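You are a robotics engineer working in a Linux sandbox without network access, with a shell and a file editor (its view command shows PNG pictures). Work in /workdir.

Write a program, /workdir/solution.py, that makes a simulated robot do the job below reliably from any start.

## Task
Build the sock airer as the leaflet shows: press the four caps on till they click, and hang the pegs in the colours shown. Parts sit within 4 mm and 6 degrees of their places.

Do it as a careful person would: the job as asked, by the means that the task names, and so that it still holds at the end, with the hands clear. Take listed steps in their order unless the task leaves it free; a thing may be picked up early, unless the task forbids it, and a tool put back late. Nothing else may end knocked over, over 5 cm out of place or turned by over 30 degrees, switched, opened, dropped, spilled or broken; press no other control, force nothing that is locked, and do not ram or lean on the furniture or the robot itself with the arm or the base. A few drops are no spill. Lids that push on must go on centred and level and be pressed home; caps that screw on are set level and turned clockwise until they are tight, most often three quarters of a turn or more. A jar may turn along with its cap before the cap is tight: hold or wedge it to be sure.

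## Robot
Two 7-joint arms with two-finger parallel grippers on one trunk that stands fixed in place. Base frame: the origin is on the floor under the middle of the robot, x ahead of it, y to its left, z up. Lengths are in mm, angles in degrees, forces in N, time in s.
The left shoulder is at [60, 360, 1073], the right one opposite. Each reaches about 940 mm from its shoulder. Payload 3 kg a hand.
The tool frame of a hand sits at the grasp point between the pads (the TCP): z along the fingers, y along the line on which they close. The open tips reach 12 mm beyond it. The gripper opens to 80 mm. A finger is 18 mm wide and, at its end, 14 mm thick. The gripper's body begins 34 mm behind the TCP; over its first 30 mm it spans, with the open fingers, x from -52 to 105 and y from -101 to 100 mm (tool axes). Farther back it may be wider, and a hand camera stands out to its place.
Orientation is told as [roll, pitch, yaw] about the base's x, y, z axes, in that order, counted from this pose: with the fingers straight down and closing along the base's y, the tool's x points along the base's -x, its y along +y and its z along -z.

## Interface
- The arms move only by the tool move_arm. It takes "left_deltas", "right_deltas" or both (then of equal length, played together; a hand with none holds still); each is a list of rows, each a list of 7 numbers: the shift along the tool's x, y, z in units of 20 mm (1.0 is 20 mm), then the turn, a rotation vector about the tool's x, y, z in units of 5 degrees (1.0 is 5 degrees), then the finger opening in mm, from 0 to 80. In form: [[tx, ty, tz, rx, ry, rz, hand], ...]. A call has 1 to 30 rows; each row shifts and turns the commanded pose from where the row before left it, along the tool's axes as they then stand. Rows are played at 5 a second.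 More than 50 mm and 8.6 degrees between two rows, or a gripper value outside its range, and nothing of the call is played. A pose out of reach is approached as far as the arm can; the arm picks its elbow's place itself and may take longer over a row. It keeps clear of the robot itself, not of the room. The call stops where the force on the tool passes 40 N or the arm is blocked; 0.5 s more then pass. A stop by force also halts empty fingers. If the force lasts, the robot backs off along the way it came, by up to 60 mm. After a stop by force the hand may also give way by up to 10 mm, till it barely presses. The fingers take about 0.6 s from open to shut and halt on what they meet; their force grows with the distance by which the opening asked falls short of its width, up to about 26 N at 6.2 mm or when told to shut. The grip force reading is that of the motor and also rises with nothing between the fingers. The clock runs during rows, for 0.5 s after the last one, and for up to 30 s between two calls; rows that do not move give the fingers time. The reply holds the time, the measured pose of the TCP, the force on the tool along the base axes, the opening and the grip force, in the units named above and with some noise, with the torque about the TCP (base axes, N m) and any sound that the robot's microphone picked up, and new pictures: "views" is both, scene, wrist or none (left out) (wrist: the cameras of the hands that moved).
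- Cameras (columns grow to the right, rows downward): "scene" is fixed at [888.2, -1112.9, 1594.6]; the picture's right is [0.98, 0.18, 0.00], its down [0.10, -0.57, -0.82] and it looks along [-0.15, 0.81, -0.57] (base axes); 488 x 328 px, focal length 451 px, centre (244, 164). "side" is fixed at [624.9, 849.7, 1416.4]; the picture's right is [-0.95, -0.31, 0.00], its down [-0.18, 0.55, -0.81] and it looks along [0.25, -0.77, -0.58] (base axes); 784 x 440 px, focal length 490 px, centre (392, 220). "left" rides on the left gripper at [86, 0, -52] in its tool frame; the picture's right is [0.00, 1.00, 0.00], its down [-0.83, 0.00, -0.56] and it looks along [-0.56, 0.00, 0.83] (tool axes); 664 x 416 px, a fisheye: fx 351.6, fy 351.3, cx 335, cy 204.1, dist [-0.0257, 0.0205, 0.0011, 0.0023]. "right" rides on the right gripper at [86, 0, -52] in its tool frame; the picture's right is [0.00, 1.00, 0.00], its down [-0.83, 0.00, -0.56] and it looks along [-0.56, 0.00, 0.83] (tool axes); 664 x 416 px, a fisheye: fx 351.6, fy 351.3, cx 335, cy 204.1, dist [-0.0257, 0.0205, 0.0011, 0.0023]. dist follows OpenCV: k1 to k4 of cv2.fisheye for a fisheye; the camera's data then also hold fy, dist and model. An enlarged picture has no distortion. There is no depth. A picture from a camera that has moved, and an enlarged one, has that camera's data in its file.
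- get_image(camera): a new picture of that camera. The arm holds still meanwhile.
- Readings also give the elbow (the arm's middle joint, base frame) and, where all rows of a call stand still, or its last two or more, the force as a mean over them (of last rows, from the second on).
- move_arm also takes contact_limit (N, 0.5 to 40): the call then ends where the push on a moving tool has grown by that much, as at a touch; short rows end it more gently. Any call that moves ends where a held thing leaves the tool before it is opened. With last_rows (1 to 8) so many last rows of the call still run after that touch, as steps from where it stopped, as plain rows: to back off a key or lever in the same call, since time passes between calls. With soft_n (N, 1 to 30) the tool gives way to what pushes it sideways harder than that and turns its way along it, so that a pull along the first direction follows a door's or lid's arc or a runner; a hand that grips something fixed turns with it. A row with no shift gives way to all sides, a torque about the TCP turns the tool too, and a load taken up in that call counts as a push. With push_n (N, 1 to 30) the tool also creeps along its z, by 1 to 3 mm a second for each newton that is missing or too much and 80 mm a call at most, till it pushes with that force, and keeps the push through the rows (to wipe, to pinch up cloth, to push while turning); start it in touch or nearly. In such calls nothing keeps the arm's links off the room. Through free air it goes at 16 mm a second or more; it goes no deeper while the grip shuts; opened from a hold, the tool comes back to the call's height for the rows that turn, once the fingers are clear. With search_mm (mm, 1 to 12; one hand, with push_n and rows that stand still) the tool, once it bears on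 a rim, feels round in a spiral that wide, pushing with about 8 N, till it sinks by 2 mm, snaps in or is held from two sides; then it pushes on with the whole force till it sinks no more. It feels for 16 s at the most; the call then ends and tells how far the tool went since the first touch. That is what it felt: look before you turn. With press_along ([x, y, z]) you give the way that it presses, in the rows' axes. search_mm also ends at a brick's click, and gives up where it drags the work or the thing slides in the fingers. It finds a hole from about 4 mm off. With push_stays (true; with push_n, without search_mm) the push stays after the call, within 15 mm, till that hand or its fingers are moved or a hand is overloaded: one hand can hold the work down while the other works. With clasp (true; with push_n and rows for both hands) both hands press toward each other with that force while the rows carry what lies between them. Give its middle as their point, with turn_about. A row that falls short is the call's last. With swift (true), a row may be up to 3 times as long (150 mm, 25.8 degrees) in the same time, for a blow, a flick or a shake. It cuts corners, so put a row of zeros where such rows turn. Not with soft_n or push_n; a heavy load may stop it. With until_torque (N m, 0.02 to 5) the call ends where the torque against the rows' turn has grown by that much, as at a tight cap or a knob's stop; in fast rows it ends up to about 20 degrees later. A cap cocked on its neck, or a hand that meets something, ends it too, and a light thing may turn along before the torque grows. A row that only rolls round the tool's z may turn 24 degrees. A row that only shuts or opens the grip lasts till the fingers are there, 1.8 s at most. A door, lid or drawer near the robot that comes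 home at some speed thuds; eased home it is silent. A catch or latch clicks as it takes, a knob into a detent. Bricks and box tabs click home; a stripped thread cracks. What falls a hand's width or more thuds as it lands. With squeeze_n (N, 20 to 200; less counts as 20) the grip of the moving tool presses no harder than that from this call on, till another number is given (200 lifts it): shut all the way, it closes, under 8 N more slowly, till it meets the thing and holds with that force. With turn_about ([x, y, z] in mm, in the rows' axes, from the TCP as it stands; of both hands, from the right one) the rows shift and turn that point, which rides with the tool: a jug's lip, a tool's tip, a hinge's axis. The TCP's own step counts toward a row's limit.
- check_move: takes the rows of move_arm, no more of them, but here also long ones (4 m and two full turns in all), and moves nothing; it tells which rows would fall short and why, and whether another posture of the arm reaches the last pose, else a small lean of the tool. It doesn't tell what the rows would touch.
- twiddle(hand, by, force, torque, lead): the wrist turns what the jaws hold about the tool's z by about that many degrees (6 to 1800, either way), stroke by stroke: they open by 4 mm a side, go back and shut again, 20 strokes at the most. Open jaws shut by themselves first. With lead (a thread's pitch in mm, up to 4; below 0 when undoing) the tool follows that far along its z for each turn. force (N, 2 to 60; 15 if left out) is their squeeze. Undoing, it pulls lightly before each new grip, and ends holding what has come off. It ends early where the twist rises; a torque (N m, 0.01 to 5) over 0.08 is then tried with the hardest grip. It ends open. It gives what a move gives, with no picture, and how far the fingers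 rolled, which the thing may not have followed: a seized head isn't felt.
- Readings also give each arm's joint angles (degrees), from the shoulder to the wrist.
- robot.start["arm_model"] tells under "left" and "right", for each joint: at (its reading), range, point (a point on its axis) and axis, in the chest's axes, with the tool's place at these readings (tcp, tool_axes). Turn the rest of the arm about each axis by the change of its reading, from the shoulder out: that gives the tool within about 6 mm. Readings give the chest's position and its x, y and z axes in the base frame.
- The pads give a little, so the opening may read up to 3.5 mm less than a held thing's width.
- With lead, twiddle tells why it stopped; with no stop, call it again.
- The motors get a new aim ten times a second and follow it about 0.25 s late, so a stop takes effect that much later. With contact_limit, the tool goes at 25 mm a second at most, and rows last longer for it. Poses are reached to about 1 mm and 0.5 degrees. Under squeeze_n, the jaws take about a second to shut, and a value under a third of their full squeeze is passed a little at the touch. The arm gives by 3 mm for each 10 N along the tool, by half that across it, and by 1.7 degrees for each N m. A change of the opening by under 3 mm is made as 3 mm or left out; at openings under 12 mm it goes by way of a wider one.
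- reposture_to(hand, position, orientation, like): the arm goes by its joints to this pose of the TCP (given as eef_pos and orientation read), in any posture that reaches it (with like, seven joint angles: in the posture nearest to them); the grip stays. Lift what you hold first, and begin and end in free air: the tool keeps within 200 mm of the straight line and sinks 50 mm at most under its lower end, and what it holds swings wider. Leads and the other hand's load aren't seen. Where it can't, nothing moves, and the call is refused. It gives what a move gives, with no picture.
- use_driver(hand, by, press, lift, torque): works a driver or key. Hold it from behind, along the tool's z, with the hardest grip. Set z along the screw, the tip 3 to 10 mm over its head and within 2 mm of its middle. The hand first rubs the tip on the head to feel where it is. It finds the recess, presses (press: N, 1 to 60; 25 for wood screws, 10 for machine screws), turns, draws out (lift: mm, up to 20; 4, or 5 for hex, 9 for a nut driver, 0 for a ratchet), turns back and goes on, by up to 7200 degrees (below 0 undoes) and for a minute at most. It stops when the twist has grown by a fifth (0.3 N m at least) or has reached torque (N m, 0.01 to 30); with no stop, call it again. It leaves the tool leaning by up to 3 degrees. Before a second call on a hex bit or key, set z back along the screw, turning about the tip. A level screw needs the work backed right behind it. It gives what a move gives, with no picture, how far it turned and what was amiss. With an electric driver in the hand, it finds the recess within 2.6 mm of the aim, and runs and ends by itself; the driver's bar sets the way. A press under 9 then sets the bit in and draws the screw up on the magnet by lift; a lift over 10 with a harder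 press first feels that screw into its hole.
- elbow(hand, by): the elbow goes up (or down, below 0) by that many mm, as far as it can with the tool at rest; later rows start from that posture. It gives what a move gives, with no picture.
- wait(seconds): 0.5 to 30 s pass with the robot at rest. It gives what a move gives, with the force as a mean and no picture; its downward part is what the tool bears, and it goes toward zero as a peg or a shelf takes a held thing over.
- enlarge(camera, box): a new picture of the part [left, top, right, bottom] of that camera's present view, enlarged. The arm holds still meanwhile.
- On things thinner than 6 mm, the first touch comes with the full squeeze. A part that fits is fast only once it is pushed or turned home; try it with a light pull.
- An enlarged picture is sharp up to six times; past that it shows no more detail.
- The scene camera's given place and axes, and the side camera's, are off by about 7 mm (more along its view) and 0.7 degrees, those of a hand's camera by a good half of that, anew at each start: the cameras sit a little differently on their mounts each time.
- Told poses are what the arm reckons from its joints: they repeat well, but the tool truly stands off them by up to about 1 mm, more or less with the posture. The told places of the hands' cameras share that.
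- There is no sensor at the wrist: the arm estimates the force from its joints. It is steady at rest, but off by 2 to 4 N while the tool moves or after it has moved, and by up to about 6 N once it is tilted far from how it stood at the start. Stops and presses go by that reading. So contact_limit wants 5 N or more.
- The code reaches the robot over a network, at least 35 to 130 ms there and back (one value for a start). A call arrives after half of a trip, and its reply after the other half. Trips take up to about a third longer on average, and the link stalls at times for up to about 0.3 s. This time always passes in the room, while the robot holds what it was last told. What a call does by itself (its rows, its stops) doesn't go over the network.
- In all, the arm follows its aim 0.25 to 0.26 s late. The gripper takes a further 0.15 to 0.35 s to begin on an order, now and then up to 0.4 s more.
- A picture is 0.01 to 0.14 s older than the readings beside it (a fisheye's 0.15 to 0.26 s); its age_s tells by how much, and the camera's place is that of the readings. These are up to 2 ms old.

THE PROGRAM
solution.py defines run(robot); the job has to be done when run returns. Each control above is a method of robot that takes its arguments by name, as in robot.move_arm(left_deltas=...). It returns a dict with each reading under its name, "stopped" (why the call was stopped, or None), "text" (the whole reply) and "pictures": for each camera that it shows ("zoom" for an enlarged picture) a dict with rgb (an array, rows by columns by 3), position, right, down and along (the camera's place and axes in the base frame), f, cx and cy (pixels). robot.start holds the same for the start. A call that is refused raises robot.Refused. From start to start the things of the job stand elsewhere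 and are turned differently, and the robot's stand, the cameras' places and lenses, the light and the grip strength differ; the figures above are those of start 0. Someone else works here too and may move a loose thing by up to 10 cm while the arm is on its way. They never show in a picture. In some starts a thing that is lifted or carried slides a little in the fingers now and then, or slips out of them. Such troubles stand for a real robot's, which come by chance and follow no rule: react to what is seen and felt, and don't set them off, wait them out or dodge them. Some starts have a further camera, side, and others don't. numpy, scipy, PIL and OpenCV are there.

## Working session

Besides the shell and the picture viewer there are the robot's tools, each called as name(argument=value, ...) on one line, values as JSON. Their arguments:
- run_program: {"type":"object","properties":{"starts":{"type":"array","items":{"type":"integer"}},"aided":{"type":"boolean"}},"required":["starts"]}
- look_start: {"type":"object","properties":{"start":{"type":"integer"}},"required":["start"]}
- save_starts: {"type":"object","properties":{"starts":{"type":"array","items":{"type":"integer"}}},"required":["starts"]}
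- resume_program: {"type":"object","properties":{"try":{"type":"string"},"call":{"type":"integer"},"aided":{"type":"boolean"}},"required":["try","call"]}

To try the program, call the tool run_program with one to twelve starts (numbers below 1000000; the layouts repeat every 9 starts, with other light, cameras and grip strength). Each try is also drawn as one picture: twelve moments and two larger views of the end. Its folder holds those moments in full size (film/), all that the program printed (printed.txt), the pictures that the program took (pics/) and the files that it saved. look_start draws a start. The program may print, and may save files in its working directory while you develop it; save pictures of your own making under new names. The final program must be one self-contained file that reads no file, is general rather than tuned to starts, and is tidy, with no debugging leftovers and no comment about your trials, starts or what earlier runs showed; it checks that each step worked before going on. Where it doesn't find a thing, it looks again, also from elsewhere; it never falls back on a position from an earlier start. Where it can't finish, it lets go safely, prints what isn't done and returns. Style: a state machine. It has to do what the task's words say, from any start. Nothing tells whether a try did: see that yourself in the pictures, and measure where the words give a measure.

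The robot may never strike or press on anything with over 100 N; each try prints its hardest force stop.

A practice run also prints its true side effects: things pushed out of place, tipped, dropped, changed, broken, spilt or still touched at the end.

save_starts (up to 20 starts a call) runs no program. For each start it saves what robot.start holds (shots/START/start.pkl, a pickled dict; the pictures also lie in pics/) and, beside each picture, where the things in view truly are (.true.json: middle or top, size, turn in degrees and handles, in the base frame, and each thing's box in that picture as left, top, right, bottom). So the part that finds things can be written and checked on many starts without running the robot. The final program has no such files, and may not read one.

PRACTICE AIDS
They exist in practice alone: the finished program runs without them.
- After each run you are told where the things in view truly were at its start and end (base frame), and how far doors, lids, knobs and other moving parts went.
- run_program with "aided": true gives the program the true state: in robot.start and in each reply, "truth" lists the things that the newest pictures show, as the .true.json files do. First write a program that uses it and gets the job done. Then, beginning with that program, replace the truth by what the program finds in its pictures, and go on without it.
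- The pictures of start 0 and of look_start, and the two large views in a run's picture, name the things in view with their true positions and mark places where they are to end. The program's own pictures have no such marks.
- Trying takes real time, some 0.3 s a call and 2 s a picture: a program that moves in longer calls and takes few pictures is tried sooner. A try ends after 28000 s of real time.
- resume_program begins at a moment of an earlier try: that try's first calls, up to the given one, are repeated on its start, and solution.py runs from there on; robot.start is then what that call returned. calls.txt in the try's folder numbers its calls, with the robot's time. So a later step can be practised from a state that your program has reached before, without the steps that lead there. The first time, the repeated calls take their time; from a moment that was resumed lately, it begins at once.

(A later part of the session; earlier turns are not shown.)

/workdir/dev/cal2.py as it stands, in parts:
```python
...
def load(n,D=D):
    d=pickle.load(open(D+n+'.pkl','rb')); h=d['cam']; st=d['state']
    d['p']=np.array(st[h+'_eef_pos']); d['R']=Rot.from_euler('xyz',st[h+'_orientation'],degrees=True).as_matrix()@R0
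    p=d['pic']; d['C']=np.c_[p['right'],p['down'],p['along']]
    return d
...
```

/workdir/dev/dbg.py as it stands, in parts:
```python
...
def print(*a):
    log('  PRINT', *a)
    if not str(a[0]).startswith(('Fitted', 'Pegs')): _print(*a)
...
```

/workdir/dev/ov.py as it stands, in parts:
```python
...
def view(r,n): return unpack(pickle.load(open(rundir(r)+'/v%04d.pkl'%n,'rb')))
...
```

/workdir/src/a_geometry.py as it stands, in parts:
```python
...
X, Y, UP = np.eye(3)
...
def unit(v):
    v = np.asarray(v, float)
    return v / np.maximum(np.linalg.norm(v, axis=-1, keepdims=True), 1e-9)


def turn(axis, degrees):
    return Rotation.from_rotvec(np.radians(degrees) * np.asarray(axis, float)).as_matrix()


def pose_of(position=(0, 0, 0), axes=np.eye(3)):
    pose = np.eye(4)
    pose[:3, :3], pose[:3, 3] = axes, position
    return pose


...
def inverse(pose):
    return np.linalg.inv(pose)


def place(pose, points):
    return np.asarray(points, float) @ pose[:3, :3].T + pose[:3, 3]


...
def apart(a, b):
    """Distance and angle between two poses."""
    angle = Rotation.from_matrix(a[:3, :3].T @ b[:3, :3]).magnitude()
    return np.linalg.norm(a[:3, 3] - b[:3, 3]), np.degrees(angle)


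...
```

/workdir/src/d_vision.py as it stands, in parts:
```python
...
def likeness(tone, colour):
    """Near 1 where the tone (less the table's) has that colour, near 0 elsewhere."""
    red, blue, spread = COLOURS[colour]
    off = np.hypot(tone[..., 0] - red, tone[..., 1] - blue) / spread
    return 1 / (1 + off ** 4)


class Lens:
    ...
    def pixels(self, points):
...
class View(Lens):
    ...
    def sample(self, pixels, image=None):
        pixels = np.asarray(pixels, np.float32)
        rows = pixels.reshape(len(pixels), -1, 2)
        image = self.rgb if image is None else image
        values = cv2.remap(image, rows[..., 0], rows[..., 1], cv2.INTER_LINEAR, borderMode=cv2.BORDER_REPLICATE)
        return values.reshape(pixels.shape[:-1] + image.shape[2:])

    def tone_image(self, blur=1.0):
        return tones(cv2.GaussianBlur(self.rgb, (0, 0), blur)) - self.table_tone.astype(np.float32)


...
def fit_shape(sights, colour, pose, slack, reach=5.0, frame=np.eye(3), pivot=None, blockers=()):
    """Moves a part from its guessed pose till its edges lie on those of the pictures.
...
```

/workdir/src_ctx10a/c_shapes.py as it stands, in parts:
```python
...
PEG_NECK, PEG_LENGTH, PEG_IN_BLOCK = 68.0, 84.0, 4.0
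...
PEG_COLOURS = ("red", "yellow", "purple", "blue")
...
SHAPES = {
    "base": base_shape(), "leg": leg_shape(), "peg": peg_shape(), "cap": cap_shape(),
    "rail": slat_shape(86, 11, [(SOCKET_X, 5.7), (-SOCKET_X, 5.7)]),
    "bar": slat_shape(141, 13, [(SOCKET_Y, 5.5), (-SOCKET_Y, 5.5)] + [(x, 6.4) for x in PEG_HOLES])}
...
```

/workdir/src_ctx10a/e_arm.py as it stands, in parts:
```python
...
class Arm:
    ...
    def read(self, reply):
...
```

View /workdir/view/a.png

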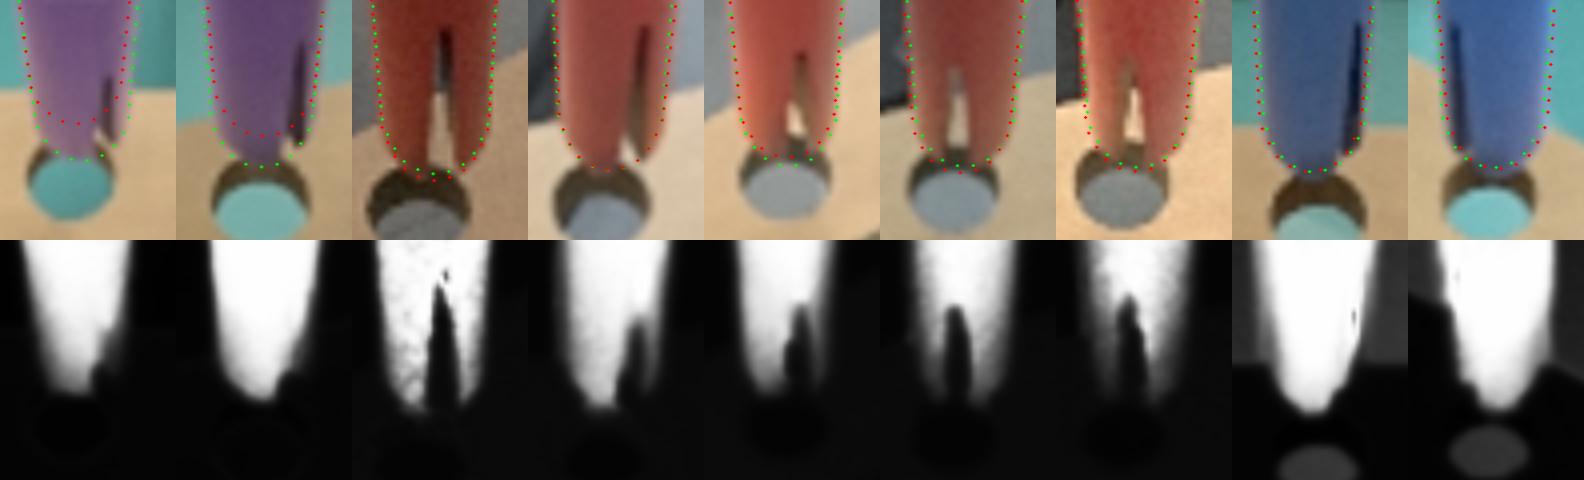

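```bash
cd /workdir/dev; cat > t36.py <<'EOF'
exec(open('/workdir/dev/ov.py').read().split("if __name__")[0])
D=pickle.load(open('inhand0.pkl','rb'))+pickle.load(open('inhand1.pkl','rb'))
def slant(view,pose,tool):
    los=(pose[:3,3]-view.eye)@tool[:3,:3]; ax=-pose[:3,2]@tool[:3,:3]
    return np.degrees(np.arctan2(ax[0],ax[2])-np.arctan2(los[0],los[2]))
def to_tip(view,colour,pose,tool,thr,r):
    head=place(pose,(PEG_NECK+PEG_LENGTH)/2*UP); jaws=tool[:3,1]
    end=pose[:3,3]+r*unit(np.cross(pose[:3,2],jaws))+np.outer(np.linspace(-4,4,9),jaws)
    swings=np.arange(-15,30,.25)
    pts=np.array([head+(end-head)@turn(jaws,s).T for s in swings])
    prof=likeness(view.sample(view.pixels(pts),view.tone_image(.7)),colour).max(1)
    s=swings[np.argmax(np.cumsum(prof-thr))]
    return pose_of(head,turn(jaws,s))@pose_of(-head)@pose,s
rows=[]
for r,n,col,tool,hold,t,res in D:
    v=view(r,n); prior=tool@hold; found=[]
    for pose,sup,seen,firm,cov in res:
        s,a=apart(pose@inverse(hold),tool); found.append((sup*(seen>=25)-min(.03*s+.015*a,.2),pose))
        if found[-1][0]>.8: break
    old=max(found,key=lambda x:x[0])[1]; sl=slant(v,old,tool)
    outs=[to_tip(v,col,old,tool,thr,2.5) for thr in (.2,.3,.45)]
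    if sl<14 or abs(outs[1][1])>6: print(r,n,col,'slant %.0f (prior %.0f)'%(sl,slant(v,prior,tool)),[o[1] for o in outs],t and t['tilt'],t and [np.round(np.linalg.norm(place(p,SHAPES['peg'].centre)-t['centre']),1) for p in (old,outs[1][0])])
    if t and t['tilt']<=1 and sl>14: rows.append((col,[ (p[:3,3]-t['centre'])[:2]@unit(tool[:2,0]) for p in (prior,old,*[o[0] for o in outs])]))
for c in PEG_COLOURS:
    E=np.array([e for k,e in rows if k==c]); print(c,len(E),'mean',E.mean(0),'sd',E.std(0),'max',np.abs(E).max(0))
EOF
export OMP_NUM_THREADS=1; python3 t36.py
```

```text
030_300 667 red slant -4 (prior -5) [np.float64(18.0), np.float64(17.75), np.float64(17.5)] 0 [np.float64(2.4), np.float64(11.3)]
030_303 459 purple slant 1 (prior 1) [np.float64(23.5), np.float64(23.5), np.float64(23.25)] 22 [np.float64(12.3), np.float64(1.8)]
030_303 635 purple slant -4 (prior -4) [np.float64(17.5), np.float64(17.25), np.float64(17.0)] 0 [np.float64(1.6), np.float64(11.1)]
030_308 793 red slant -3 (prior -3) [np.float64(16.25), np.float64(16.0), np.float64(15.75)] 0 [np.float64(1.3), np.float64(8.8)]
030_308 849 yellow slant -4 (prior -4) [np.float64(17.25), np.float64(17.25), np.float64(17.0)] 0 [np.float64(1.5), np.float64(9.7)]
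030_300 669 red slant -5 (prior -4) [np.float64(18.25), np.float64(18.0), np.float64(17.75)] 1 [np.float64(3.0), np.float64(11.8)]
030_303 457 purple slant 1 (prior 15) [np.float64(22.5), np.float64(22.25), np.float64(22.0)] 1 [np.float64(12.4), np.float64(1.8)]
030_308 490 blue slant 45 (prior 23) [np.float64(9.5), np.float64(9.5), np.float64(9.25)] None None
030_308 791 red slant -3 (prior -4) [np.float64(16.25), np.float64(16.25), np.float64(16.0)] 0 [np.float64(1.3), np.float64(9.2)]
030_308 831 yellow slant -4 (prior -4) [np.float64(16.75), np.float64(16.5), np.float64(16.25)] 0 [np.float64(1.6), np.float64(8.8)]
030_308 851 yellow slant -3 (prior -4) [np.float64(16.5), np.float64(16.25), np.float64(16.0)] 1 [np.float64(1.7), np.float64(9.5)]
red 47 mean [-0.19  0.01  0.33 -0.15 -0.77] sd [0.79 0.92 1.   1.42 1.83] max [1.66 2.4  2.29 4.61 6.26]
yellow 36 mean [-0.18  0.47  3.91  1.84  0.75] sd [0.61 0.78 3.32 1.76 1.17] max [ 1.35  2.31 12.36  7.37  3.4 ]
purple 47 mean [-0.26 -0.54  0.23  0.02 -0.42] sd [0.66 1.23 0.64 0.69 0.81] max [1.79 6.12 2.3  2.3  2.62]
blue 26 mean [-0.13 -0.46  1.94  0.69  0.35] sd [0.84 1.71 2.59 0.8  0.81] max [2.1  7.38 8.8  2.2  1.86]
```

```bash
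cd /workdir/dev; cat > t37.py <<'EOF'
exec(open('/workdir/dev/ov.py').read().split("if __name__")[0])
C=[c for c in pickle.load(open('inhand.pkl','rb')) if c[1]['kind']=='peg']
FADE={'red':.2,'purple':.25,'blue':.4,'yellow':.55}
def to_tip(view,tone,colour,pose,jaws,soft):
    head=place(pose,(PEG_NECK+PEG_LENGTH)/2*UP)
    end=pose[:3,3]+2.5*unit(np.cross(pose[:3,2],jaws))+np.outer(np.linspace(-4,4,9),jaws)
    swings=np.arange(-30,30,.25)
    pts=np.array([head+(end-head)@turn(jaws,s).T for s in swings])
    off=np.cross(unit(head-view.eye),unit(pts[:,4]-view.eye))@jaws
    prof=likeness(view.sample(view.pixels(pts),tone),colour).max(1)
    k=np.argmax(np.cumsum(np.where(off>0,prof,1)-FADE[colour])); s=swings[k]
    if off[k]*np.linalg.norm(head-view.eye)<13.5: return pose,(0 if off[120]*np.linalg.norm(head-view.eye)<16 else None),off[k]*np.linalg.norm(head-view.eye)
    s*=min(1,abs(s)/soft)
    return pose_of(head,turn(jaws,s))@pose_of(-head)@pose,s,off[k]*np.linalg.norm(head-view.eye)
rows=[]; last={}
for r,f,t in C:
    first=f['n']-last.get(r,-99)>12; last[r]=f['n']
    v=view(r,f['n']); tone=v.tone_image(.7); tool=pose_of(f['pivot'],f['frame']); jaws=tool[:3,1]; outs=[f['pose']]; info=[]
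    for frame,slack,soft in ((0,(4,.4,4,.7,.01,.7),3),(-59,(4,.4,.05,.7,.01,.7),3),(-59,(4,.4,.05,.7,.01,.7),.1),(-59,(4,.4,.05,.7,.01,.7),5)):
        g,s1,o=to_tip(v,tone,f['colour'],f['pose'],jaws,soft)
        fit=fit_shape([(v,SHAPES['peg'])],f['colour'],g,slack,4,f['frame']@turn(Y,frame),f['pivot'],f['blockers'])
        p,s2,o=to_tip(v,tone,f['colour'],fit.pose,jaws,soft); outs.append(p); info.append((s1,s2,fit.support,o))
    if info[1][1] is None or abs(info[1][0] or 0)>3 or info[1][2]<.62 or info[1][3]<16: print(r,f['n'],f['colour'],first,np.array(info[1],float),t and t['tilt'],t and np.array([np.linalg.norm(place(p,SHAPES['peg'].centre)-t['centre']) for p in outs]))
    if t and t['tilt']<=1 and first: rows.append((f['colour'],[(p[:3,3]-t['centre'])[:2]@unit(tool[:2,0]) for p in outs]))
for c in PEG_COLOURS:
    E=np.array([e for k,e in rows if k==c]); print(c,len(E),'mean',E.mean(0),'sd',E.std(0),'max',np.abs(E).max(0))
EOF
export OMP_NUM_THREADS=1; python3 t37.py
```

```text
025_103 371 purple False [ 5.    0.    0.92 30.36] 4 [2.56 1.71 1.07 1.07 1.07]
025_105 427 blue False [ 4.75 -0.02  0.75 35.52] 4 [1.43 2.04 2.72 2.59 2.63]
025_105 434 blue False [ 6.75  0.    0.81 37.29] 6 [1.82 2.39 2.98 2.98 2.98]
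025_105 436 blue False [ 4.25  0.    0.72 37.48] 3 [0.95 1.31 1.86 1.86 1.52]
025_106 497 purple False [ 6.75  0.    0.93 32.18] 6 [3.97 0.98 0.49 0.49 0.49]
025_106 531 blue True [ 3.5   0.02  0.93 38.08] 4 [2.84 0.81 0.54 0.46 0.88]
025_106 570 red True [ 3.75  0.02  0.95 45.07] 3 [2.37 0.85 0.36 0.35 0.59]
025_106 633 yellow True [-4.25  0.    1.   39.7 ] 6 [2.61 0.7  0.58 0.58 0.32]
030_300 667 red True [0.   0.   0.97 9.98] 0 [1.15 2.45 1.1  1.1  1.1 ]
030_300 669 red False [ 0.    0.    0.97 10.09] 1 [2.86 2.92 2.93 2.93 2.93]
030_302 399 purple False [ 4.    0.    0.88 29.82] 3 [2.56 1.28 0.08 0.08 0.47]
030_302 426 blue False [ 4.75  0.    0.79 36.59] None None
030_302 433 blue False [10.5   0.02  0.9  41.23] None None
030_302 435 blue False [ 4.5   0.    0.75 41.3 ] None None
030_303 459 purple False [22.75  0.    0.71 20.73] 22 [11.69  1.82  2.44  2.44  2.44]
030_303 635 purple True [ 0.    0.    1.   10.23] 0 [1.97 1.56 2.03 2.03 2.03]
030_304 496 blue False [ 4.5  -0.02  0.78 37.16] 4 [2.11 1.62 1.19 1.1  1.06]
030_304 515 blue True [ 3.75 -0.19  0.79 37.97] None None
030_304 536 red True [ 3.5   0.02  0.94 45.75] 2 [2.02 0.78 0.5  0.61 0.25]
030_306 523 blue False [ 4.25  0.    0.63 35.69] None None
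030_306 531 blue False [ 7.5   0.    0.89 36.89] None None
030_306 533 blue False [ 5.25  0.    0.72 37.02] None None
030_307 405 purple False [ 4.25  0.02  0.8  24.38] 3 [4.14 2.52 2.89 2.86 2.99]
030_307 414 purple False [ 4.25  0.02  0.76 24.78] 3 [3.8  2.84 2.27 2.22 2.4 ]
030_308 480 blue False [ 6.    0.    0.7  35.21] 6 [3.81 1.59 1.18 1.18 1.18]
030_308 490 blue False [29.75 21.5   0.64 63.38] None None
030_308 571 blue False [ 4.75  0.    0.64 34.84] None None
030_308 578 blue False [10.25  0.08  0.96 38.72] None None
030_308 791 red True [0.   0.   0.89 9.99] 0 [2.96 1.42 2.81 2.81 2.81]
030_308 793 red False [0.   0.   1.   9.74] 0 [1.37 1.29 1.3  1.3  1.3 ]
030_308 831 yellow True [0.   0.   0.97 9.38] 0 [1.98 1.64 2.24 2.24 2.24]
030_308 849 yellow True [0.   0.   0.8  9.72] 0 [2.91 1.47 3.03 3.03 3.03]
030_308 851 yellow False [0.   0.   1.   9.31] 1 [1.65 1.85 1.79 1.79 1.79]
030_311 445 blue False [ 5.75  0.02  0.76 35.83] None None
030_311 452 blue False [ 6.25  0.02  0.74 37.25] None None
030_311 454 blue False [ 4.    0.02  0.77 37.14] None None
030_311 461 blue False [ 8.    0.    0.91 38.85] None None
030_311 463 blue False [ 4.    0.    0.74 39.18] None None
030_311 472 blue False [ 6.    0.    0.75 39.88] None None
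red 33 mean [-0.27 -0.03 -0.08  0.36 -0.16] sd [0.7  0.82 0.69 0.93 0.67] max [1.44 1.84 1.57 2.35 1.36]
yellow 33 mean [-0.25  0.31  0.03  0.37 -0.06] sd [0.56 0.85 0.85 1.17 0.74] max [1.35 2.38 2.15 3.02 1.91]
purple 35 mean [-0.1  -0.47  0.06  0.65 -0.04] sd [0.65 0.8  0.67 0.58 0.63] max [1.79 2.5  1.95 2.12 1.62]
blue 18 mean [-0.29  0.14 -0.13  0.36 -0.24] sd [0.71 0.81 0.75 0.87 0.73] max [1.73 1.85 1.69 1.76 1.83]
```

```bash
cd /workdir; wc -l src/*.py; ls dev | tr '\n' ' '; ls -d runs/* 2>/dev/null | tail -5; ls
```

```text
   153 src/a_geometry.py
   123 src/b_kinematics.py
   229 src/c_shapes.py
   219 src/d_vision.py
   187 src/e_arm.py
   330 src/f_finding.py
   217 src/g_scene.py
   414 src/h_planning.py
   130 src/hh_hauling.py
   255 src/hi_fishing.py
   564 src/i_builder.py
  2821 total
cal1.py cal2.py col.py d1.py dbg.py dm.py e1.py e10.py e11.py e12.py e13.py e2.py e3.py e4.py e5.py e6.py e7.py e8.py e9.py e_b.npy e_right0.npy ed.py f1.py f2.py f3.py inhand.pkl inhand0.pkl inhand1.pkl kfit.py lay.py layouts.pkl ld.py lg.sh m1.log m1.py m2.log m2.py m3.py m4.py mk.py mklay.py mklay2.py mock.log mock.py mont.py multi.py ov.py p1.py post.pkl q.py rf.py rows.pkl s1.py s2.py sb.py shade show.py show.sh st.py t1.py t10.py t11.py t12.py t13.py t14.py t15.py t16.py t17.py t18.py t19.py t2.py t20.py t21.py t22.py t23.py t24.py t25.py t26.py t27.py t28.py t29.py t3.py t30.py t31.py t32.py t33.py t34.py t35.py t36.py t37.py t4.py t5.py t6.py t7.py t8.py t9.py tb.py vt.py w1.py x1.py x_haul.py x_tray.py xlib.py z.py runs/030_start307
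runs/030_start308
runs/030_start309
runs/030_start310
runs/030_start311
dev
pics
runs
shots
solution.py
src
src_ctx10a
src_ctx4
src_ctx7
src_ctx8a
src_ctx9a
start0
view
```

```bash
cd /workdir; cat src/i_builder.py
```

```text
# --------------------------------------------------------------------------
# The state machine
# --------------------------------------------------------------------------

LOOKOUTS = ((630, 310, 1030, 15), (660, 180, 1060, -15))
ASIDE = ((0, 0), (40, -150), (40, 150), (90, 40))
SEATED = {"leg": (2, 2, 0.5, 1.5, 1.5, 1), "rail": (3, 3, 1, 0.1, 1, 1.5), "bar": (3, 3, 1, 0.1, 1, 1.5),
          "cap": (1.5, 1.5, 3, 1, 1, 0.01), "peg": (1.5, 1.5, 3, 2, 2, 0.01)}
PLAY = {"leg": (4, 4, 0.01, 1, 1, 1), "rail": (4, 4, 0.01, 0.01, 0.01, 2), "bar": (4, 4, 0.01, 0.01, 0.01, 2)}
HOPS = (0, 2.5, -2.5, 5, -5)      # tries at a seat, along the line of sight, where the camera is least sure
MOST_VIEWS = 11
MOST_SETBACKS = 12       # in a row, with no part fitted in between
MOST_DETOURS = 24        # likewise: moves of parts or of the base that fit nothing


class State(Enum):
    LOOK_ROUND = auto()
    READ_LEAFLET = auto()
    TAKE_STOCK = auto()
    LOOK_CLOSER = auto()
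    CHOOSE = auto()
    BRING_HOME = auto()
    MOVE_BASE = auto()
    RETRIEVE = auto()
    MAKE_ROOM = auto()
    NUDGE = auto()
    FISH = auto()
    SIGHT_SEAT = auto()
    REACH = auto()
    GRASP = auto()
    LAY_DOWN = auto()
    ALIGN = auto()
    INSERT = auto()
    PRESS = auto()
    RELEASE = auto()
    VERIFY = auto()
    TAMP = auto()
    RECOVER = auto()
    GIVE_UP = auto()
    INSPECT = auto()
    FINISH = auto()
    DONE = auto()


class Builder:
    """Each state is the method of the same name, which gives the next state."""

    def __init__(self, robot):
        self.robot = robot
        self.arms = [Arm(robot, "right"), Arm(robot, "left")]
        self.scene = Scene()
        self.planner, self.hauler = Planner(self.scene, self.arms), Hauler(self.scene, self.arms)
        self.views, self.stale = [], True
        self.transfer = self.haul = self.stray = self.catch = self.failed = None
        self.setbacks = self.detours = self.searches = self.tries = 0

    def run(self, state=State.LOOK_ROUND):
        while state is not State.DONE:
            try:
                state = getattr(self, state.name.lower())()
            except (Trouble, self.robot.Refused) as trouble:
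                print(f"Setback in {state.name}: {trouble}")
                self.setbacks, self.failed = self.setbacks + 1, state
                state = State.RECOVER if self.setbacks < MOST_SETBACKS else State.GIVE_UP

    def travel(self, arm, target, opening=None):
        for other in self.arms:
            if other is not arm:
                self.park(other)
        arm.go(*self.planner.route(arm, target), rest=2, opening=opening)

    def park(self, arm):
        if not arm.parked:
            arm.go(*self.planner.route(arm, arm.parking))

    def go_to_lookout(self, arm, lookout, opening):
        (x, y, z, lean), (dx, dy) = lookout, ASIDE[self.searches % len(ASIDE)]
        self.travel(arm, pose_of((x + dx, arm.side * (y + dy), z), hand_axes(0, lean)), opening)

    # ---- finding out how things stand

    def look_round(self):
        self.views = self.views if self.searches else []
        for arm in self.arms:
            self.go_to_lookout(arm, LOOKOUTS[0], 80)
            if not arm.calibrated:
                arm.calibrate()
            down = arm.look()
            arm.table_tone = down.table_tone = commonest_tone(down)
            self.go_to_lookout(arm, LOOKOUTS[1], 80)
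            self.views += [down, arm.look()]
        return State.TAKE_STOCK if self.scene.jobs else State.READ_LEAFLET

    def read_leaflet(self):
        for arm, view in zip(self.arms[::-1], self.views[::-2]):
            for window in plan_windows(view):
                self.go_to_lookout(arm, LOOKOUTS[1], 80)
                colours = read_plan(arm.enlarge(window))
                if colours:
                    print("Pegs from left to right:", colours)
                    self.scene.jobs = leaflet_jobs(colours)
                    return State.TAKE_STOCK
        self.searches += 1
        raise Trouble("the leaflet's plan is not to be seen")

    def take_stock(self):
        self.searches += 1
        self.views = self.views[-MOST_VIEWS:]
        missing = self.scene.take_stock(self.views)
        if missing:
            print("Not seen yet:", ", ".join(f"{colour} {kind}" for kind, colour in missing))
        has_clue = self.scene.clue is not None
        if self.searches == 1 and (has_clue or missing and self.scene.fitted):
            return State.LOOK_CLOSER
        if missing and self.searches < len(ASIDE) and not any(part.askew for part in self.scene.loose):
            return State.LOOK_CLOSER if has_clue and self.searches % 2 else State.LOOK_ROUND
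        self.stale, self.searches = False, 0
        return State.CHOOSE

    def look_closer(self):
        """Looks from three sides at where a missing part seems to be, or else into the tray."""
        point = self.scene.base.centre if self.scene.clue is None else self.scene.clue
        for yaws in ((60, 90, 120), (-30, 0, 30), (-60, -90, -120)):
            self.views.append(self.look_at(point, 230, self.arms, None, yaws))
        return State.TAKE_STOCK

    def choose(self):
        if self.stale:
            return State.LOOK_ROUND
        scene, planner, job = self.scene, self.planner, self.scene.next_job
        if job is None:
            return State.INSPECT
        self.detours += 1
        if self.detours > MOST_DETOURS + self.setbacks:
            return State.GIVE_UP
        if job.part:
            return self.tamp_again(job)
        astray = self.hauler.way_home()
        if not scene.fitted:
            if astray:
                return State.BRING_HOME
            self.transfer = planner.laying_aside(planner.caps_shut_in())
            if self.transfer:
                return State.REACH
        parts = [part for part in scene.parts_for(job) if not part.askew]
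        fallen = [part for part in scene.loose if part.askew and (self.setbacks < 6 or part.is_like(job) and not parts)]
        if fallen:
            self.stray = max(fallen, key=lambda part: part.centre[2])
            return State.RETRIEVE
        if not parts:
            self.setbacks += 3       # each search for it has been thorough
            raise Trouble(f"there is no part for the {job.name}")
        with scene.airer_at(SITE if astray else scene.base.pose):
            self.transfer = planner.direct(job, parts) or planner.relay(job, parts)
        if not self.transfer:
            self.stray = parts[self.setbacks % len(parts)]
            return State.RETRIEVE
        if astray:
            return State.BRING_HOME
        return State.SIGHT_SEAT if self.transfer.job and job.kind in ("leg", "rail", "bar") else State.REACH

    # ---- moving the base

    def bring_home(self):
        way = self.hauler.way_home()
        in_the_way = self.hauler.parts_in(way)
        if not in_the_way:
            return self.haul_toward(way[0])
        self.transfer, self.stray = self.planner.laying_aside(in_the_way, self.hauler.sweep(way)), in_the_way[0]
        return State.REACH if self.transfer else State.RETRIEVE

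    def haul_toward(self, site):
        self.haul = self.hauler.haul(site)
        if not self.haul:
            raise Trouble("no hand can move the base")
        return State.MOVE_BASE

    def find_base(self, view, reach, pivot=None):
        base = self.scene.base
        fit = fit_shape([(view, base.shape)], base.colour, base.pose, FLAT, reach, pivot=pivot,
                        blockers=self.scene.boxes(base))
        if not fit.good(0.45):
            raise Trouble("the base is not where it was")
        self.scene.move_base(fit.pose)

    def move_base(self):
        haul, base, bare = self.haul, self.scene.base, not self.scene.fitted
        arm = haul.arm
        self.travel(arm, raised(base.pose @ haul.clear, 80), haul.opening)
        if bare:
            self.find_base(arm.look(), 7)
        arm.go(raised(base.pose @ haul.clear, 25))
        if arm.feel(base.pose @ haul.clear)["stopped"]:
            raise Trouble("the fingers met something over the base")
        if haul.shuts:
            arm.grip(0)
        way = [slid(base.pose, haul.site, share) @ haul.bearing for share in np.linspace(0, 1, 31)]
        stopped = arm.follow(way, step=10, turning=4)["stopped"]
        reached = arm.pose @ inverse(haul.bearing)
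        self.scene.move_base(flat_pose(*reached[:2, 3], TABLE, heading(reached[:3, 0])))
        if haul.shuts:
            arm.grip(haul.opening)
        arm.go(base.pose @ haul.clear, raised(base.pose @ haul.clear, 80), step=16, rest=2)
        if stopped:
            raise Trouble("the base does not slide")
        if not bare:
            return State.LOOK_ROUND
        self.find_base(arm.look(), 16)
        return State.CHOOSE

    # ---- getting at a part that has fallen on something, or lies out of reach

    def retrieve(self):
        keep_out = self.hauler.sweep(self.hauler.way_home())
        has_outline = not (self.stray.kind == "cap" and self.scene.rides(self.stray))
        self.transfer = self.planner.laying_aside([self.stray] * has_outline, keep_out)
        if self.transfer:
            return State.REACH
        self.catch = Angler(self.scene, self.stray).catch(self.arms)
        self.transfer = self.catch and self.catch.landing(self.planner, keep_out)
        return State.FISH if self.transfer else State.MAKE_ROOM

    def make_room(self):
        """Takes away a peg that is in the hand's way, or nudges the part, or moves the airer."""
        scene, part = self.scene, self.stray
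        pegs = scene.pegs_round(part)
        blocked = pegs and Angler(scene, part, pegs).catch(self.arms)
        if not blocked:
            self.catch = Nudger(scene, part).catch(self.arms)
            if self.catch:
                return State.NUDGE
            blocked = pegs and Nudger(scene, part, pegs).catch(self.arms)
        if blocked:
            return self.take_away(min(pegs, key=blocked.room_from))
        way = way_to_free(part, self.hauler, Angler) or way_to_free(part, self.hauler, Nudger) or self.hauler.way_home()
        if not way:
            raise Trouble(f"no hand can fetch the {part.colour} {part.kind}")
        return self.haul_toward(way[0])

    def take_away(self, peg):
        if peg in self.scene.fitted:
            self.scene.unhang(peg)
        self.transfer = self.planner.laying_aside([peg], self.hauler.sweep(self.hauler.way_home()))
        if not self.transfer:
            raise Trouble(f"the {peg.colour} peg is in the way")
        return State.REACH

    def wriggle_in(self):
        arm, way_out = self.catch.arm, self.catch.way_out
        self.travel(arm, way_out[-1], self.catch.touch.opening)
        return arm.thread(way_out[::-1], 10)

    def wriggle_out(self):
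        arm = self.catch.arm
        if not any(arm.thread(self.catch.way_out, limit) for limit in (10, 20, 30)):
            raise Trouble(f"the {arm.name} hand is hemmed in")

    def nudge(self):
        self.wriggle_in()
        self.wriggle_out()
        self.scene.forget(self.catch.part)
        self.stale = True
        return State.CHOOSE

    def fish(self):
        arm, part = self.catch.arm, self.catch.part
        if self.wriggle_in():
            arm.grip(0)
            if 7 < arm.opening < part.shape.width + 8:
                self.take_hold()
            else:
                arm.grip(self.catch.touch.opening)
        self.wriggle_out()
        if not arm.load:
            raise Trouble(f"the fingers missed the {part.kind}")
        part.askew = True
        return State.LAY_DOWN

    # ---- fetching a part

    def find_fitted(self, job, view, pivot):
        """Sees where a part that is already on really stands, round that point."""
        part = job.part
        fit = fit_shape([(view, part.shape)], part.colour, part.pose, PLAY[part.kind], 6, pivot=pivot,
                        blockers=self.scene.boxes(part))
        if not fit.good(0.45):
            raise Trouble(f"the {job.name} is not where it was")
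        part.pose = fit.pose

    def look_at(self, point, distance, arms, part, yaws=range(0, 360, 30)):
        arm, tool = self.planner.viewpoint(point, distance, arms, self.scene.boxes(part), yaws)
        self.travel(arm, tool)
        return arm.look()

    def sight_seat(self):
        """A leg or slat in the hand spoils the view of its seat, so that is looked at first."""
        job, arms = self.transfer.job, [self.transfer.arm]
        if job.kind == "leg":
            mouth = place(self.scene.goal(job), SINK["leg"] * UP)
            self.find_base(self.look_at(mouth, 150, arms, self.scene.base), 6, mouth)
        for support in job.on:
            pin = self.scene.pin(job, support.part)
            self.find_fitted(support, self.look_at(pin, 150, arms, support.part), pin)
        return State.REACH

    def reach(self):
        transfer, scene = self.transfer, self.scene
        arm, part = transfer.arm, transfer.part
        self.travel(arm, transfer.pick @ BACKED_OFF, transfer.first_opening)
        view = arm.look()
        fit = refit_closely(part, view, scene.boxes(part))
        if not fit.good(0.5 if self.setbacks or part.askew else 0.7):
            raise Trouble(f"the {part.kind} is not where it was")
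        shift, angle = apart(part.pose, fit.pose)
        part.pose = fit.pose
        if shift > 12 or angle > 15:
            return State.CHOOSE
        fingers = place(transfer.pick, finger_balls(transfer.first_opening)[:, :3])
        for other in scene.loose:
            if other is not part and Boxes(other.boxes).distance(fingers).min() < 10:
                fit = refit(other, view, 4, scene.boxes(other))
                other.pose = fit.pose if fit.good(0.7, 60) else other.pose
        transfer.first_opening = self.planner.roomiest_opening(transfer)
        return State.GRASP

    def grasp(self):
        transfer = self.transfer
        arm, part = transfer.arm, transfer.part
        for aside in (0, 1.3, -1.3):
            pick = transfer.pick @ pose_of(aside * Y)
            arm.go(pick @ pose_of(-25 * UP), step=14, rest=2, opening=transfer.first_opening)
            arm.settle(pick @ pose_of(-25 * UP))
            stopped = arm.feel(pick)["stopped"]
            if not stopped:
                arm.settle(pick)
                break
            if "blocked" in stopped:
                raise Trouble(f"the {arm.name} arm met something on its way to the {part.kind}")
            if part.askew and apart(arm.pose, pick)[0] < 4:
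                break
        else:
            raise Trouble(f"the fingers met something beside the {part.kind}")
        arm.grip(0)
        if not arm.holds(transfer.grasp.width or part.shape.width):
            raise Trouble(f"the fingers missed the {part.kind}")
        self.take_hold(aside)
        arm.go(raised(arm.pose, self.planner.lift_for(part) or LIFT[part.kind]), step=14)
        self.tries = 0
        return State.ALIGN if transfer.job else State.LAY_DOWN

    def take_hold(self, aside=0.0):
        transfer = self.transfer
        arm, part = transfer.arm, transfer.part
        transfer.origin = part.pose = part.pose @ transfer.first_twist
        arm.load, arm.hold, arm.span = part, pose_of(aside * Y) @ inverse(arm.pose) @ part.pose, arm.opening

    def lay_down(self):
        transfer = self.transfer
        arm, part = transfer.arm, transfer.part
        down = transfer.spot @ transfer.last_twist @ inverse(arm.hold)
        self.travel(arm, raised(down, LIFT[part.kind]))
        arm.feel(raised(down, -0.5))
        arrived = apart(arm.pose, down)[0] < 3
        self.let_go(arm, transfer.last_opening)
        may_roll = part.kind in ("cap", "peg") and transfer.spot[2, 2] < 0.9
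        self.stale |= part.askew or may_roll or not arrived
        part.pose, part.askew = transfer.spot, False
        return State.CHOOSE

    def let_go(self, arm, opening):
        arm.load = None
        arm.grip(opening)
        arm.go(arm.pose @ BACKED_OFF, step=14, rest=2)

    # ---- fitting it

    def seat_pose(self, height=0.0):
        """The tool's pose with the held part that high above its seat."""
        transfer = self.transfer
        return raised(self.scene.goal(transfer.job) @ transfer.last_twist @ inverse(transfer.arm.hold), height)

    def find_support(self, view):
        job, base = self.transfer.job, self.scene.base
        seat = self.scene.goal(job)[:3, 3]
        if job.kind == "leg":
            # This view is too flat to tell how far off the socket is, so it counts sideways only.
            before, side = base.pose, self.transfer.arm.pose[:3, 1]
            self.find_base(view, 6, seat)
            self.scene.move_base(shifted(before, side * (side @ (self.scene.goal(job)[:3, 3] - seat))))
        elif job.kind in ("cap", "peg"):
            self.find_fitted(job.on[0], view, np.r_[seat[:2], job.on[0].part.centre[2]])

    def align(self):
        arm, part = self.transfer.arm, self.transfer.part
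        hover = SINK[part.kind] + HOVER
        self.travel(arm, self.seat_pose(hover))
        for _ in range(3):
            view = arm.look()
            arm.find_load(view, self.scene.boxes(part))
            self.find_support(view)
            shift, angle = apart(arm.pose, self.seat_pose(hover))
            if shift < 2.5 and angle < 2:
                return State.INSERT
            arm.go(self.seat_pose(hover), step=8, rest=2)
        raise Trouble(f"the {part.kind} cannot be lined up")

    def insert(self):
        arm, part = self.transfer.arm, self.transfer.part
        seat = shifted(self.seat_pose(), HOPS[self.tries] * np.cross(arm.pose[:3, 1], UP))
        mouth = raised(seat, SINK[part.kind] + 5)
        arm.clicked = False
        arm.go(mouth, step=8)
        arm.settle(mouth)
        for limit in (12, 12, 16):
            arm.feel(raised(seat, -1), limit, step=3)
            short = arm.pose[2, 3] - seat[2, 3]
            if short < (6 if part.kind == "cap" else 2.5):
                return State.PRESS if part.kind == "cap" else State.RELEASE
            seat[:2, 3] = arm.pose[:2, 3]       # a chamfer may have led the part aside
        self.tries += 1
        arm.go(raised(seat, SINK[part.kind] + HOVER), step=8, rest=2)
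        if self.tries == len(HOPS):
            raise Trouble(f"the {part.kind} does not go in")
        return State.ALIGN

    def press(self):
        self.transfer.arm.press((13, 22))
        return State.RELEASE

    def release(self):
        transfer = self.transfer
        self.scene.forget(transfer.part)
        transfer.job.part, transfer.job.clicked = transfer.part, transfer.arm.clicked
        transfer.part.pose = self.scene.goal(transfer.job)
        self.let_go(transfer.arm, transfer.last_opening)
        return State.VERIFY

    def is_seated(self, job, view):
        part, goal = job.part, self.scene.goal(job)
        fit = fit_shape([(view, part.shape)], part.colour, goal, SEATED[part.kind], 5, goal[:3, :3],
                        blockers=self.scene.boxes(part))
        offset = (fit.pose - goal)[:3, 3] * (1, 1, 0.6)      # heights are less well seen from above
        return fit.good(0.45, 12) and np.linalg.norm(offset) < 5 and apart(fit.pose, goal)[1] < 4

    def confirm(self, job, view):
        """Checks that the job's part is in its place: in this view or, in doubt, from above."""
        part = job.part
        if not self.is_seated(job, view):
            top = place(part.pose, part.shape.corners[:, 2].max() * UP)
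            if not self.is_seated(job, self.look_at(top, max(130, part.shape.corners[:, 0].max() * 1.5), self.arms, part)):
                job.part, job.done = None, False
                raise Trouble(f"the {job.name} is not in its place")

    def verify(self):
        job, arm = self.transfer.job, self.transfer.arm
        self.confirm(job, arm.look())
        if job.kind == "cap" and not job.clicked:
            return State.TAMP
        job.done, self.setbacks, self.detours = True, 0, 0
        print("Fitted the", job.name)
        return State.CHOOSE

    def tamp(self):
        """Presses on a cap with the tips of the shut fingers."""
        arm, job, cap = self.transfer.arm, self.transfer.job, self.transfer.part
        arm.clicked = False
        if apart(arm.pose, self.seat_pose() @ BACKED_OFF)[0] > 10:
            self.travel(arm, self.seat_pose() @ BACKED_OFF)
        axes = arm.pose[:3, :3]
        edge = (FINGER_HALF * np.clip(-axes[2, 0] / 0.05, -1, 1), 0, TIP)
        touch = pose_of(place(cap.pose, CAP_HEIGHT * UP), axes) @ pose_of(np.negative(edge))
        arm.grip(0)
        arm.go(raised(touch, 10), step=10)
        arm.settle(raised(touch, 8))
        arm.press((20, 30))
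        arm.go(raised(touch, 10), step=10)
        arm.go(self.seat_pose() @ BACKED_OFF, step=14, rest=4, opening=self.transfer.last_opening)
        job.clicked |= arm.clicked
        if not job.clicked:
            job.part = None
            raise Trouble("the cap does not click")
        return State.VERIFY

    def tamp_again(self, job):
        self.transfer = self.planner.direct(job, [job.part])
        if not self.transfer:
            raise Trouble(f"no hand can get at the {job.name}")
        self.transfer.arm.hold = inverse(self.transfer.grasp.pose)
        return State.TAMP

    # ---- setbacks, and the end

    def recover(self):
        transfer = self.transfer
        if transfer and transfer.arm.load:
            arm = transfer.arm
            if not arm.still_holds():
                if transfer.job and apart(arm.pose, self.seat_pose())[0] < SINK[transfer.job.kind] + HOVER + 10:
                    return State.RELEASE
            elif self.failed is not State.LAY_DOWN:
                self.stale = True
                transfer.job, transfer.spot = None, transfer.origin
                transfer.last_twist, transfer.last_opening = np.eye(4), transfer.first_opening
                return State.LAY_DOWN
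        self.stale = True
        for arm in self.arms:
            self.get_clear(arm)
        if transfer:
            self.scene.forget(transfer.part)
        self.transfer = None
        return State.CHOOSE

    def get_clear(self, arm):
        """Sets down what the hand still holds, and draws it back from whatever it is close to."""
        if arm.load and arm.still_holds():
            arm.follow([raised(arm.pose, TABLE - arm.load.skin[:, 2].min())], contact_limit=6, step=5)
        arm.load = None
        if arm.asked == 0:
            arm.grip(arm.opening + 12)
        if hand_room(arm.pose, arm.opening, Boxes(self.scene.boxes())) < 10:
            arm.follow([arm.pose @ BACKED_OFF], step=14)

    def give_up(self):
        """The other caps and pegs can still go on if one of them cannot; all else ends the job."""
        job = self.scene.next_job
        if not job or job.kind not in ("cap", "peg"):
            return State.FINISH
        print("Giving up on the", job.name)
        job.given_up, self.setbacks, self.detours = True, 0, 0
        return State.RECOVER

    def inspect(self):
        """Looks the finished airer over, and closely at any part that seems amiss."""
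        scene = self.scene
        if any(arm.popped for arm in self.arms):
            print("A cap may have come loose.")
            for arm in self.arms:
                arm.popped = False
            for job in scene.jobs:
                job.done &= job.kind != "cap"
            return State.CHOOSE
        arm, tool = self.planner.viewpoint(place(scene.base.pose, 200 * UP), 230, self.arms, [], (0, 180))
        self.travel(arm, tool, 80)
        view = arm.look()
        for job in scene.jobs:
            if job.done and job.kind in ("cap", "peg"):
                self.confirm(job, view)
        return State.FINISH

    def finish(self):
        for step, arm in itertools.product((self.get_clear, self.park), self.arms):
            try:
                step(arm)
            except (Trouble, self.robot.Refused) as trouble:
                print("While clearing the hands:", trouble)
        undone = [job.name for job in self.scene.jobs if not job.done] if self.scene.jobs else ["whole airer"]
        print("Not done: " + ", ".join(undone) if undone else "The airer is built.")
        return State.DONE


def run(robot):
    Builder(robot).run()
```

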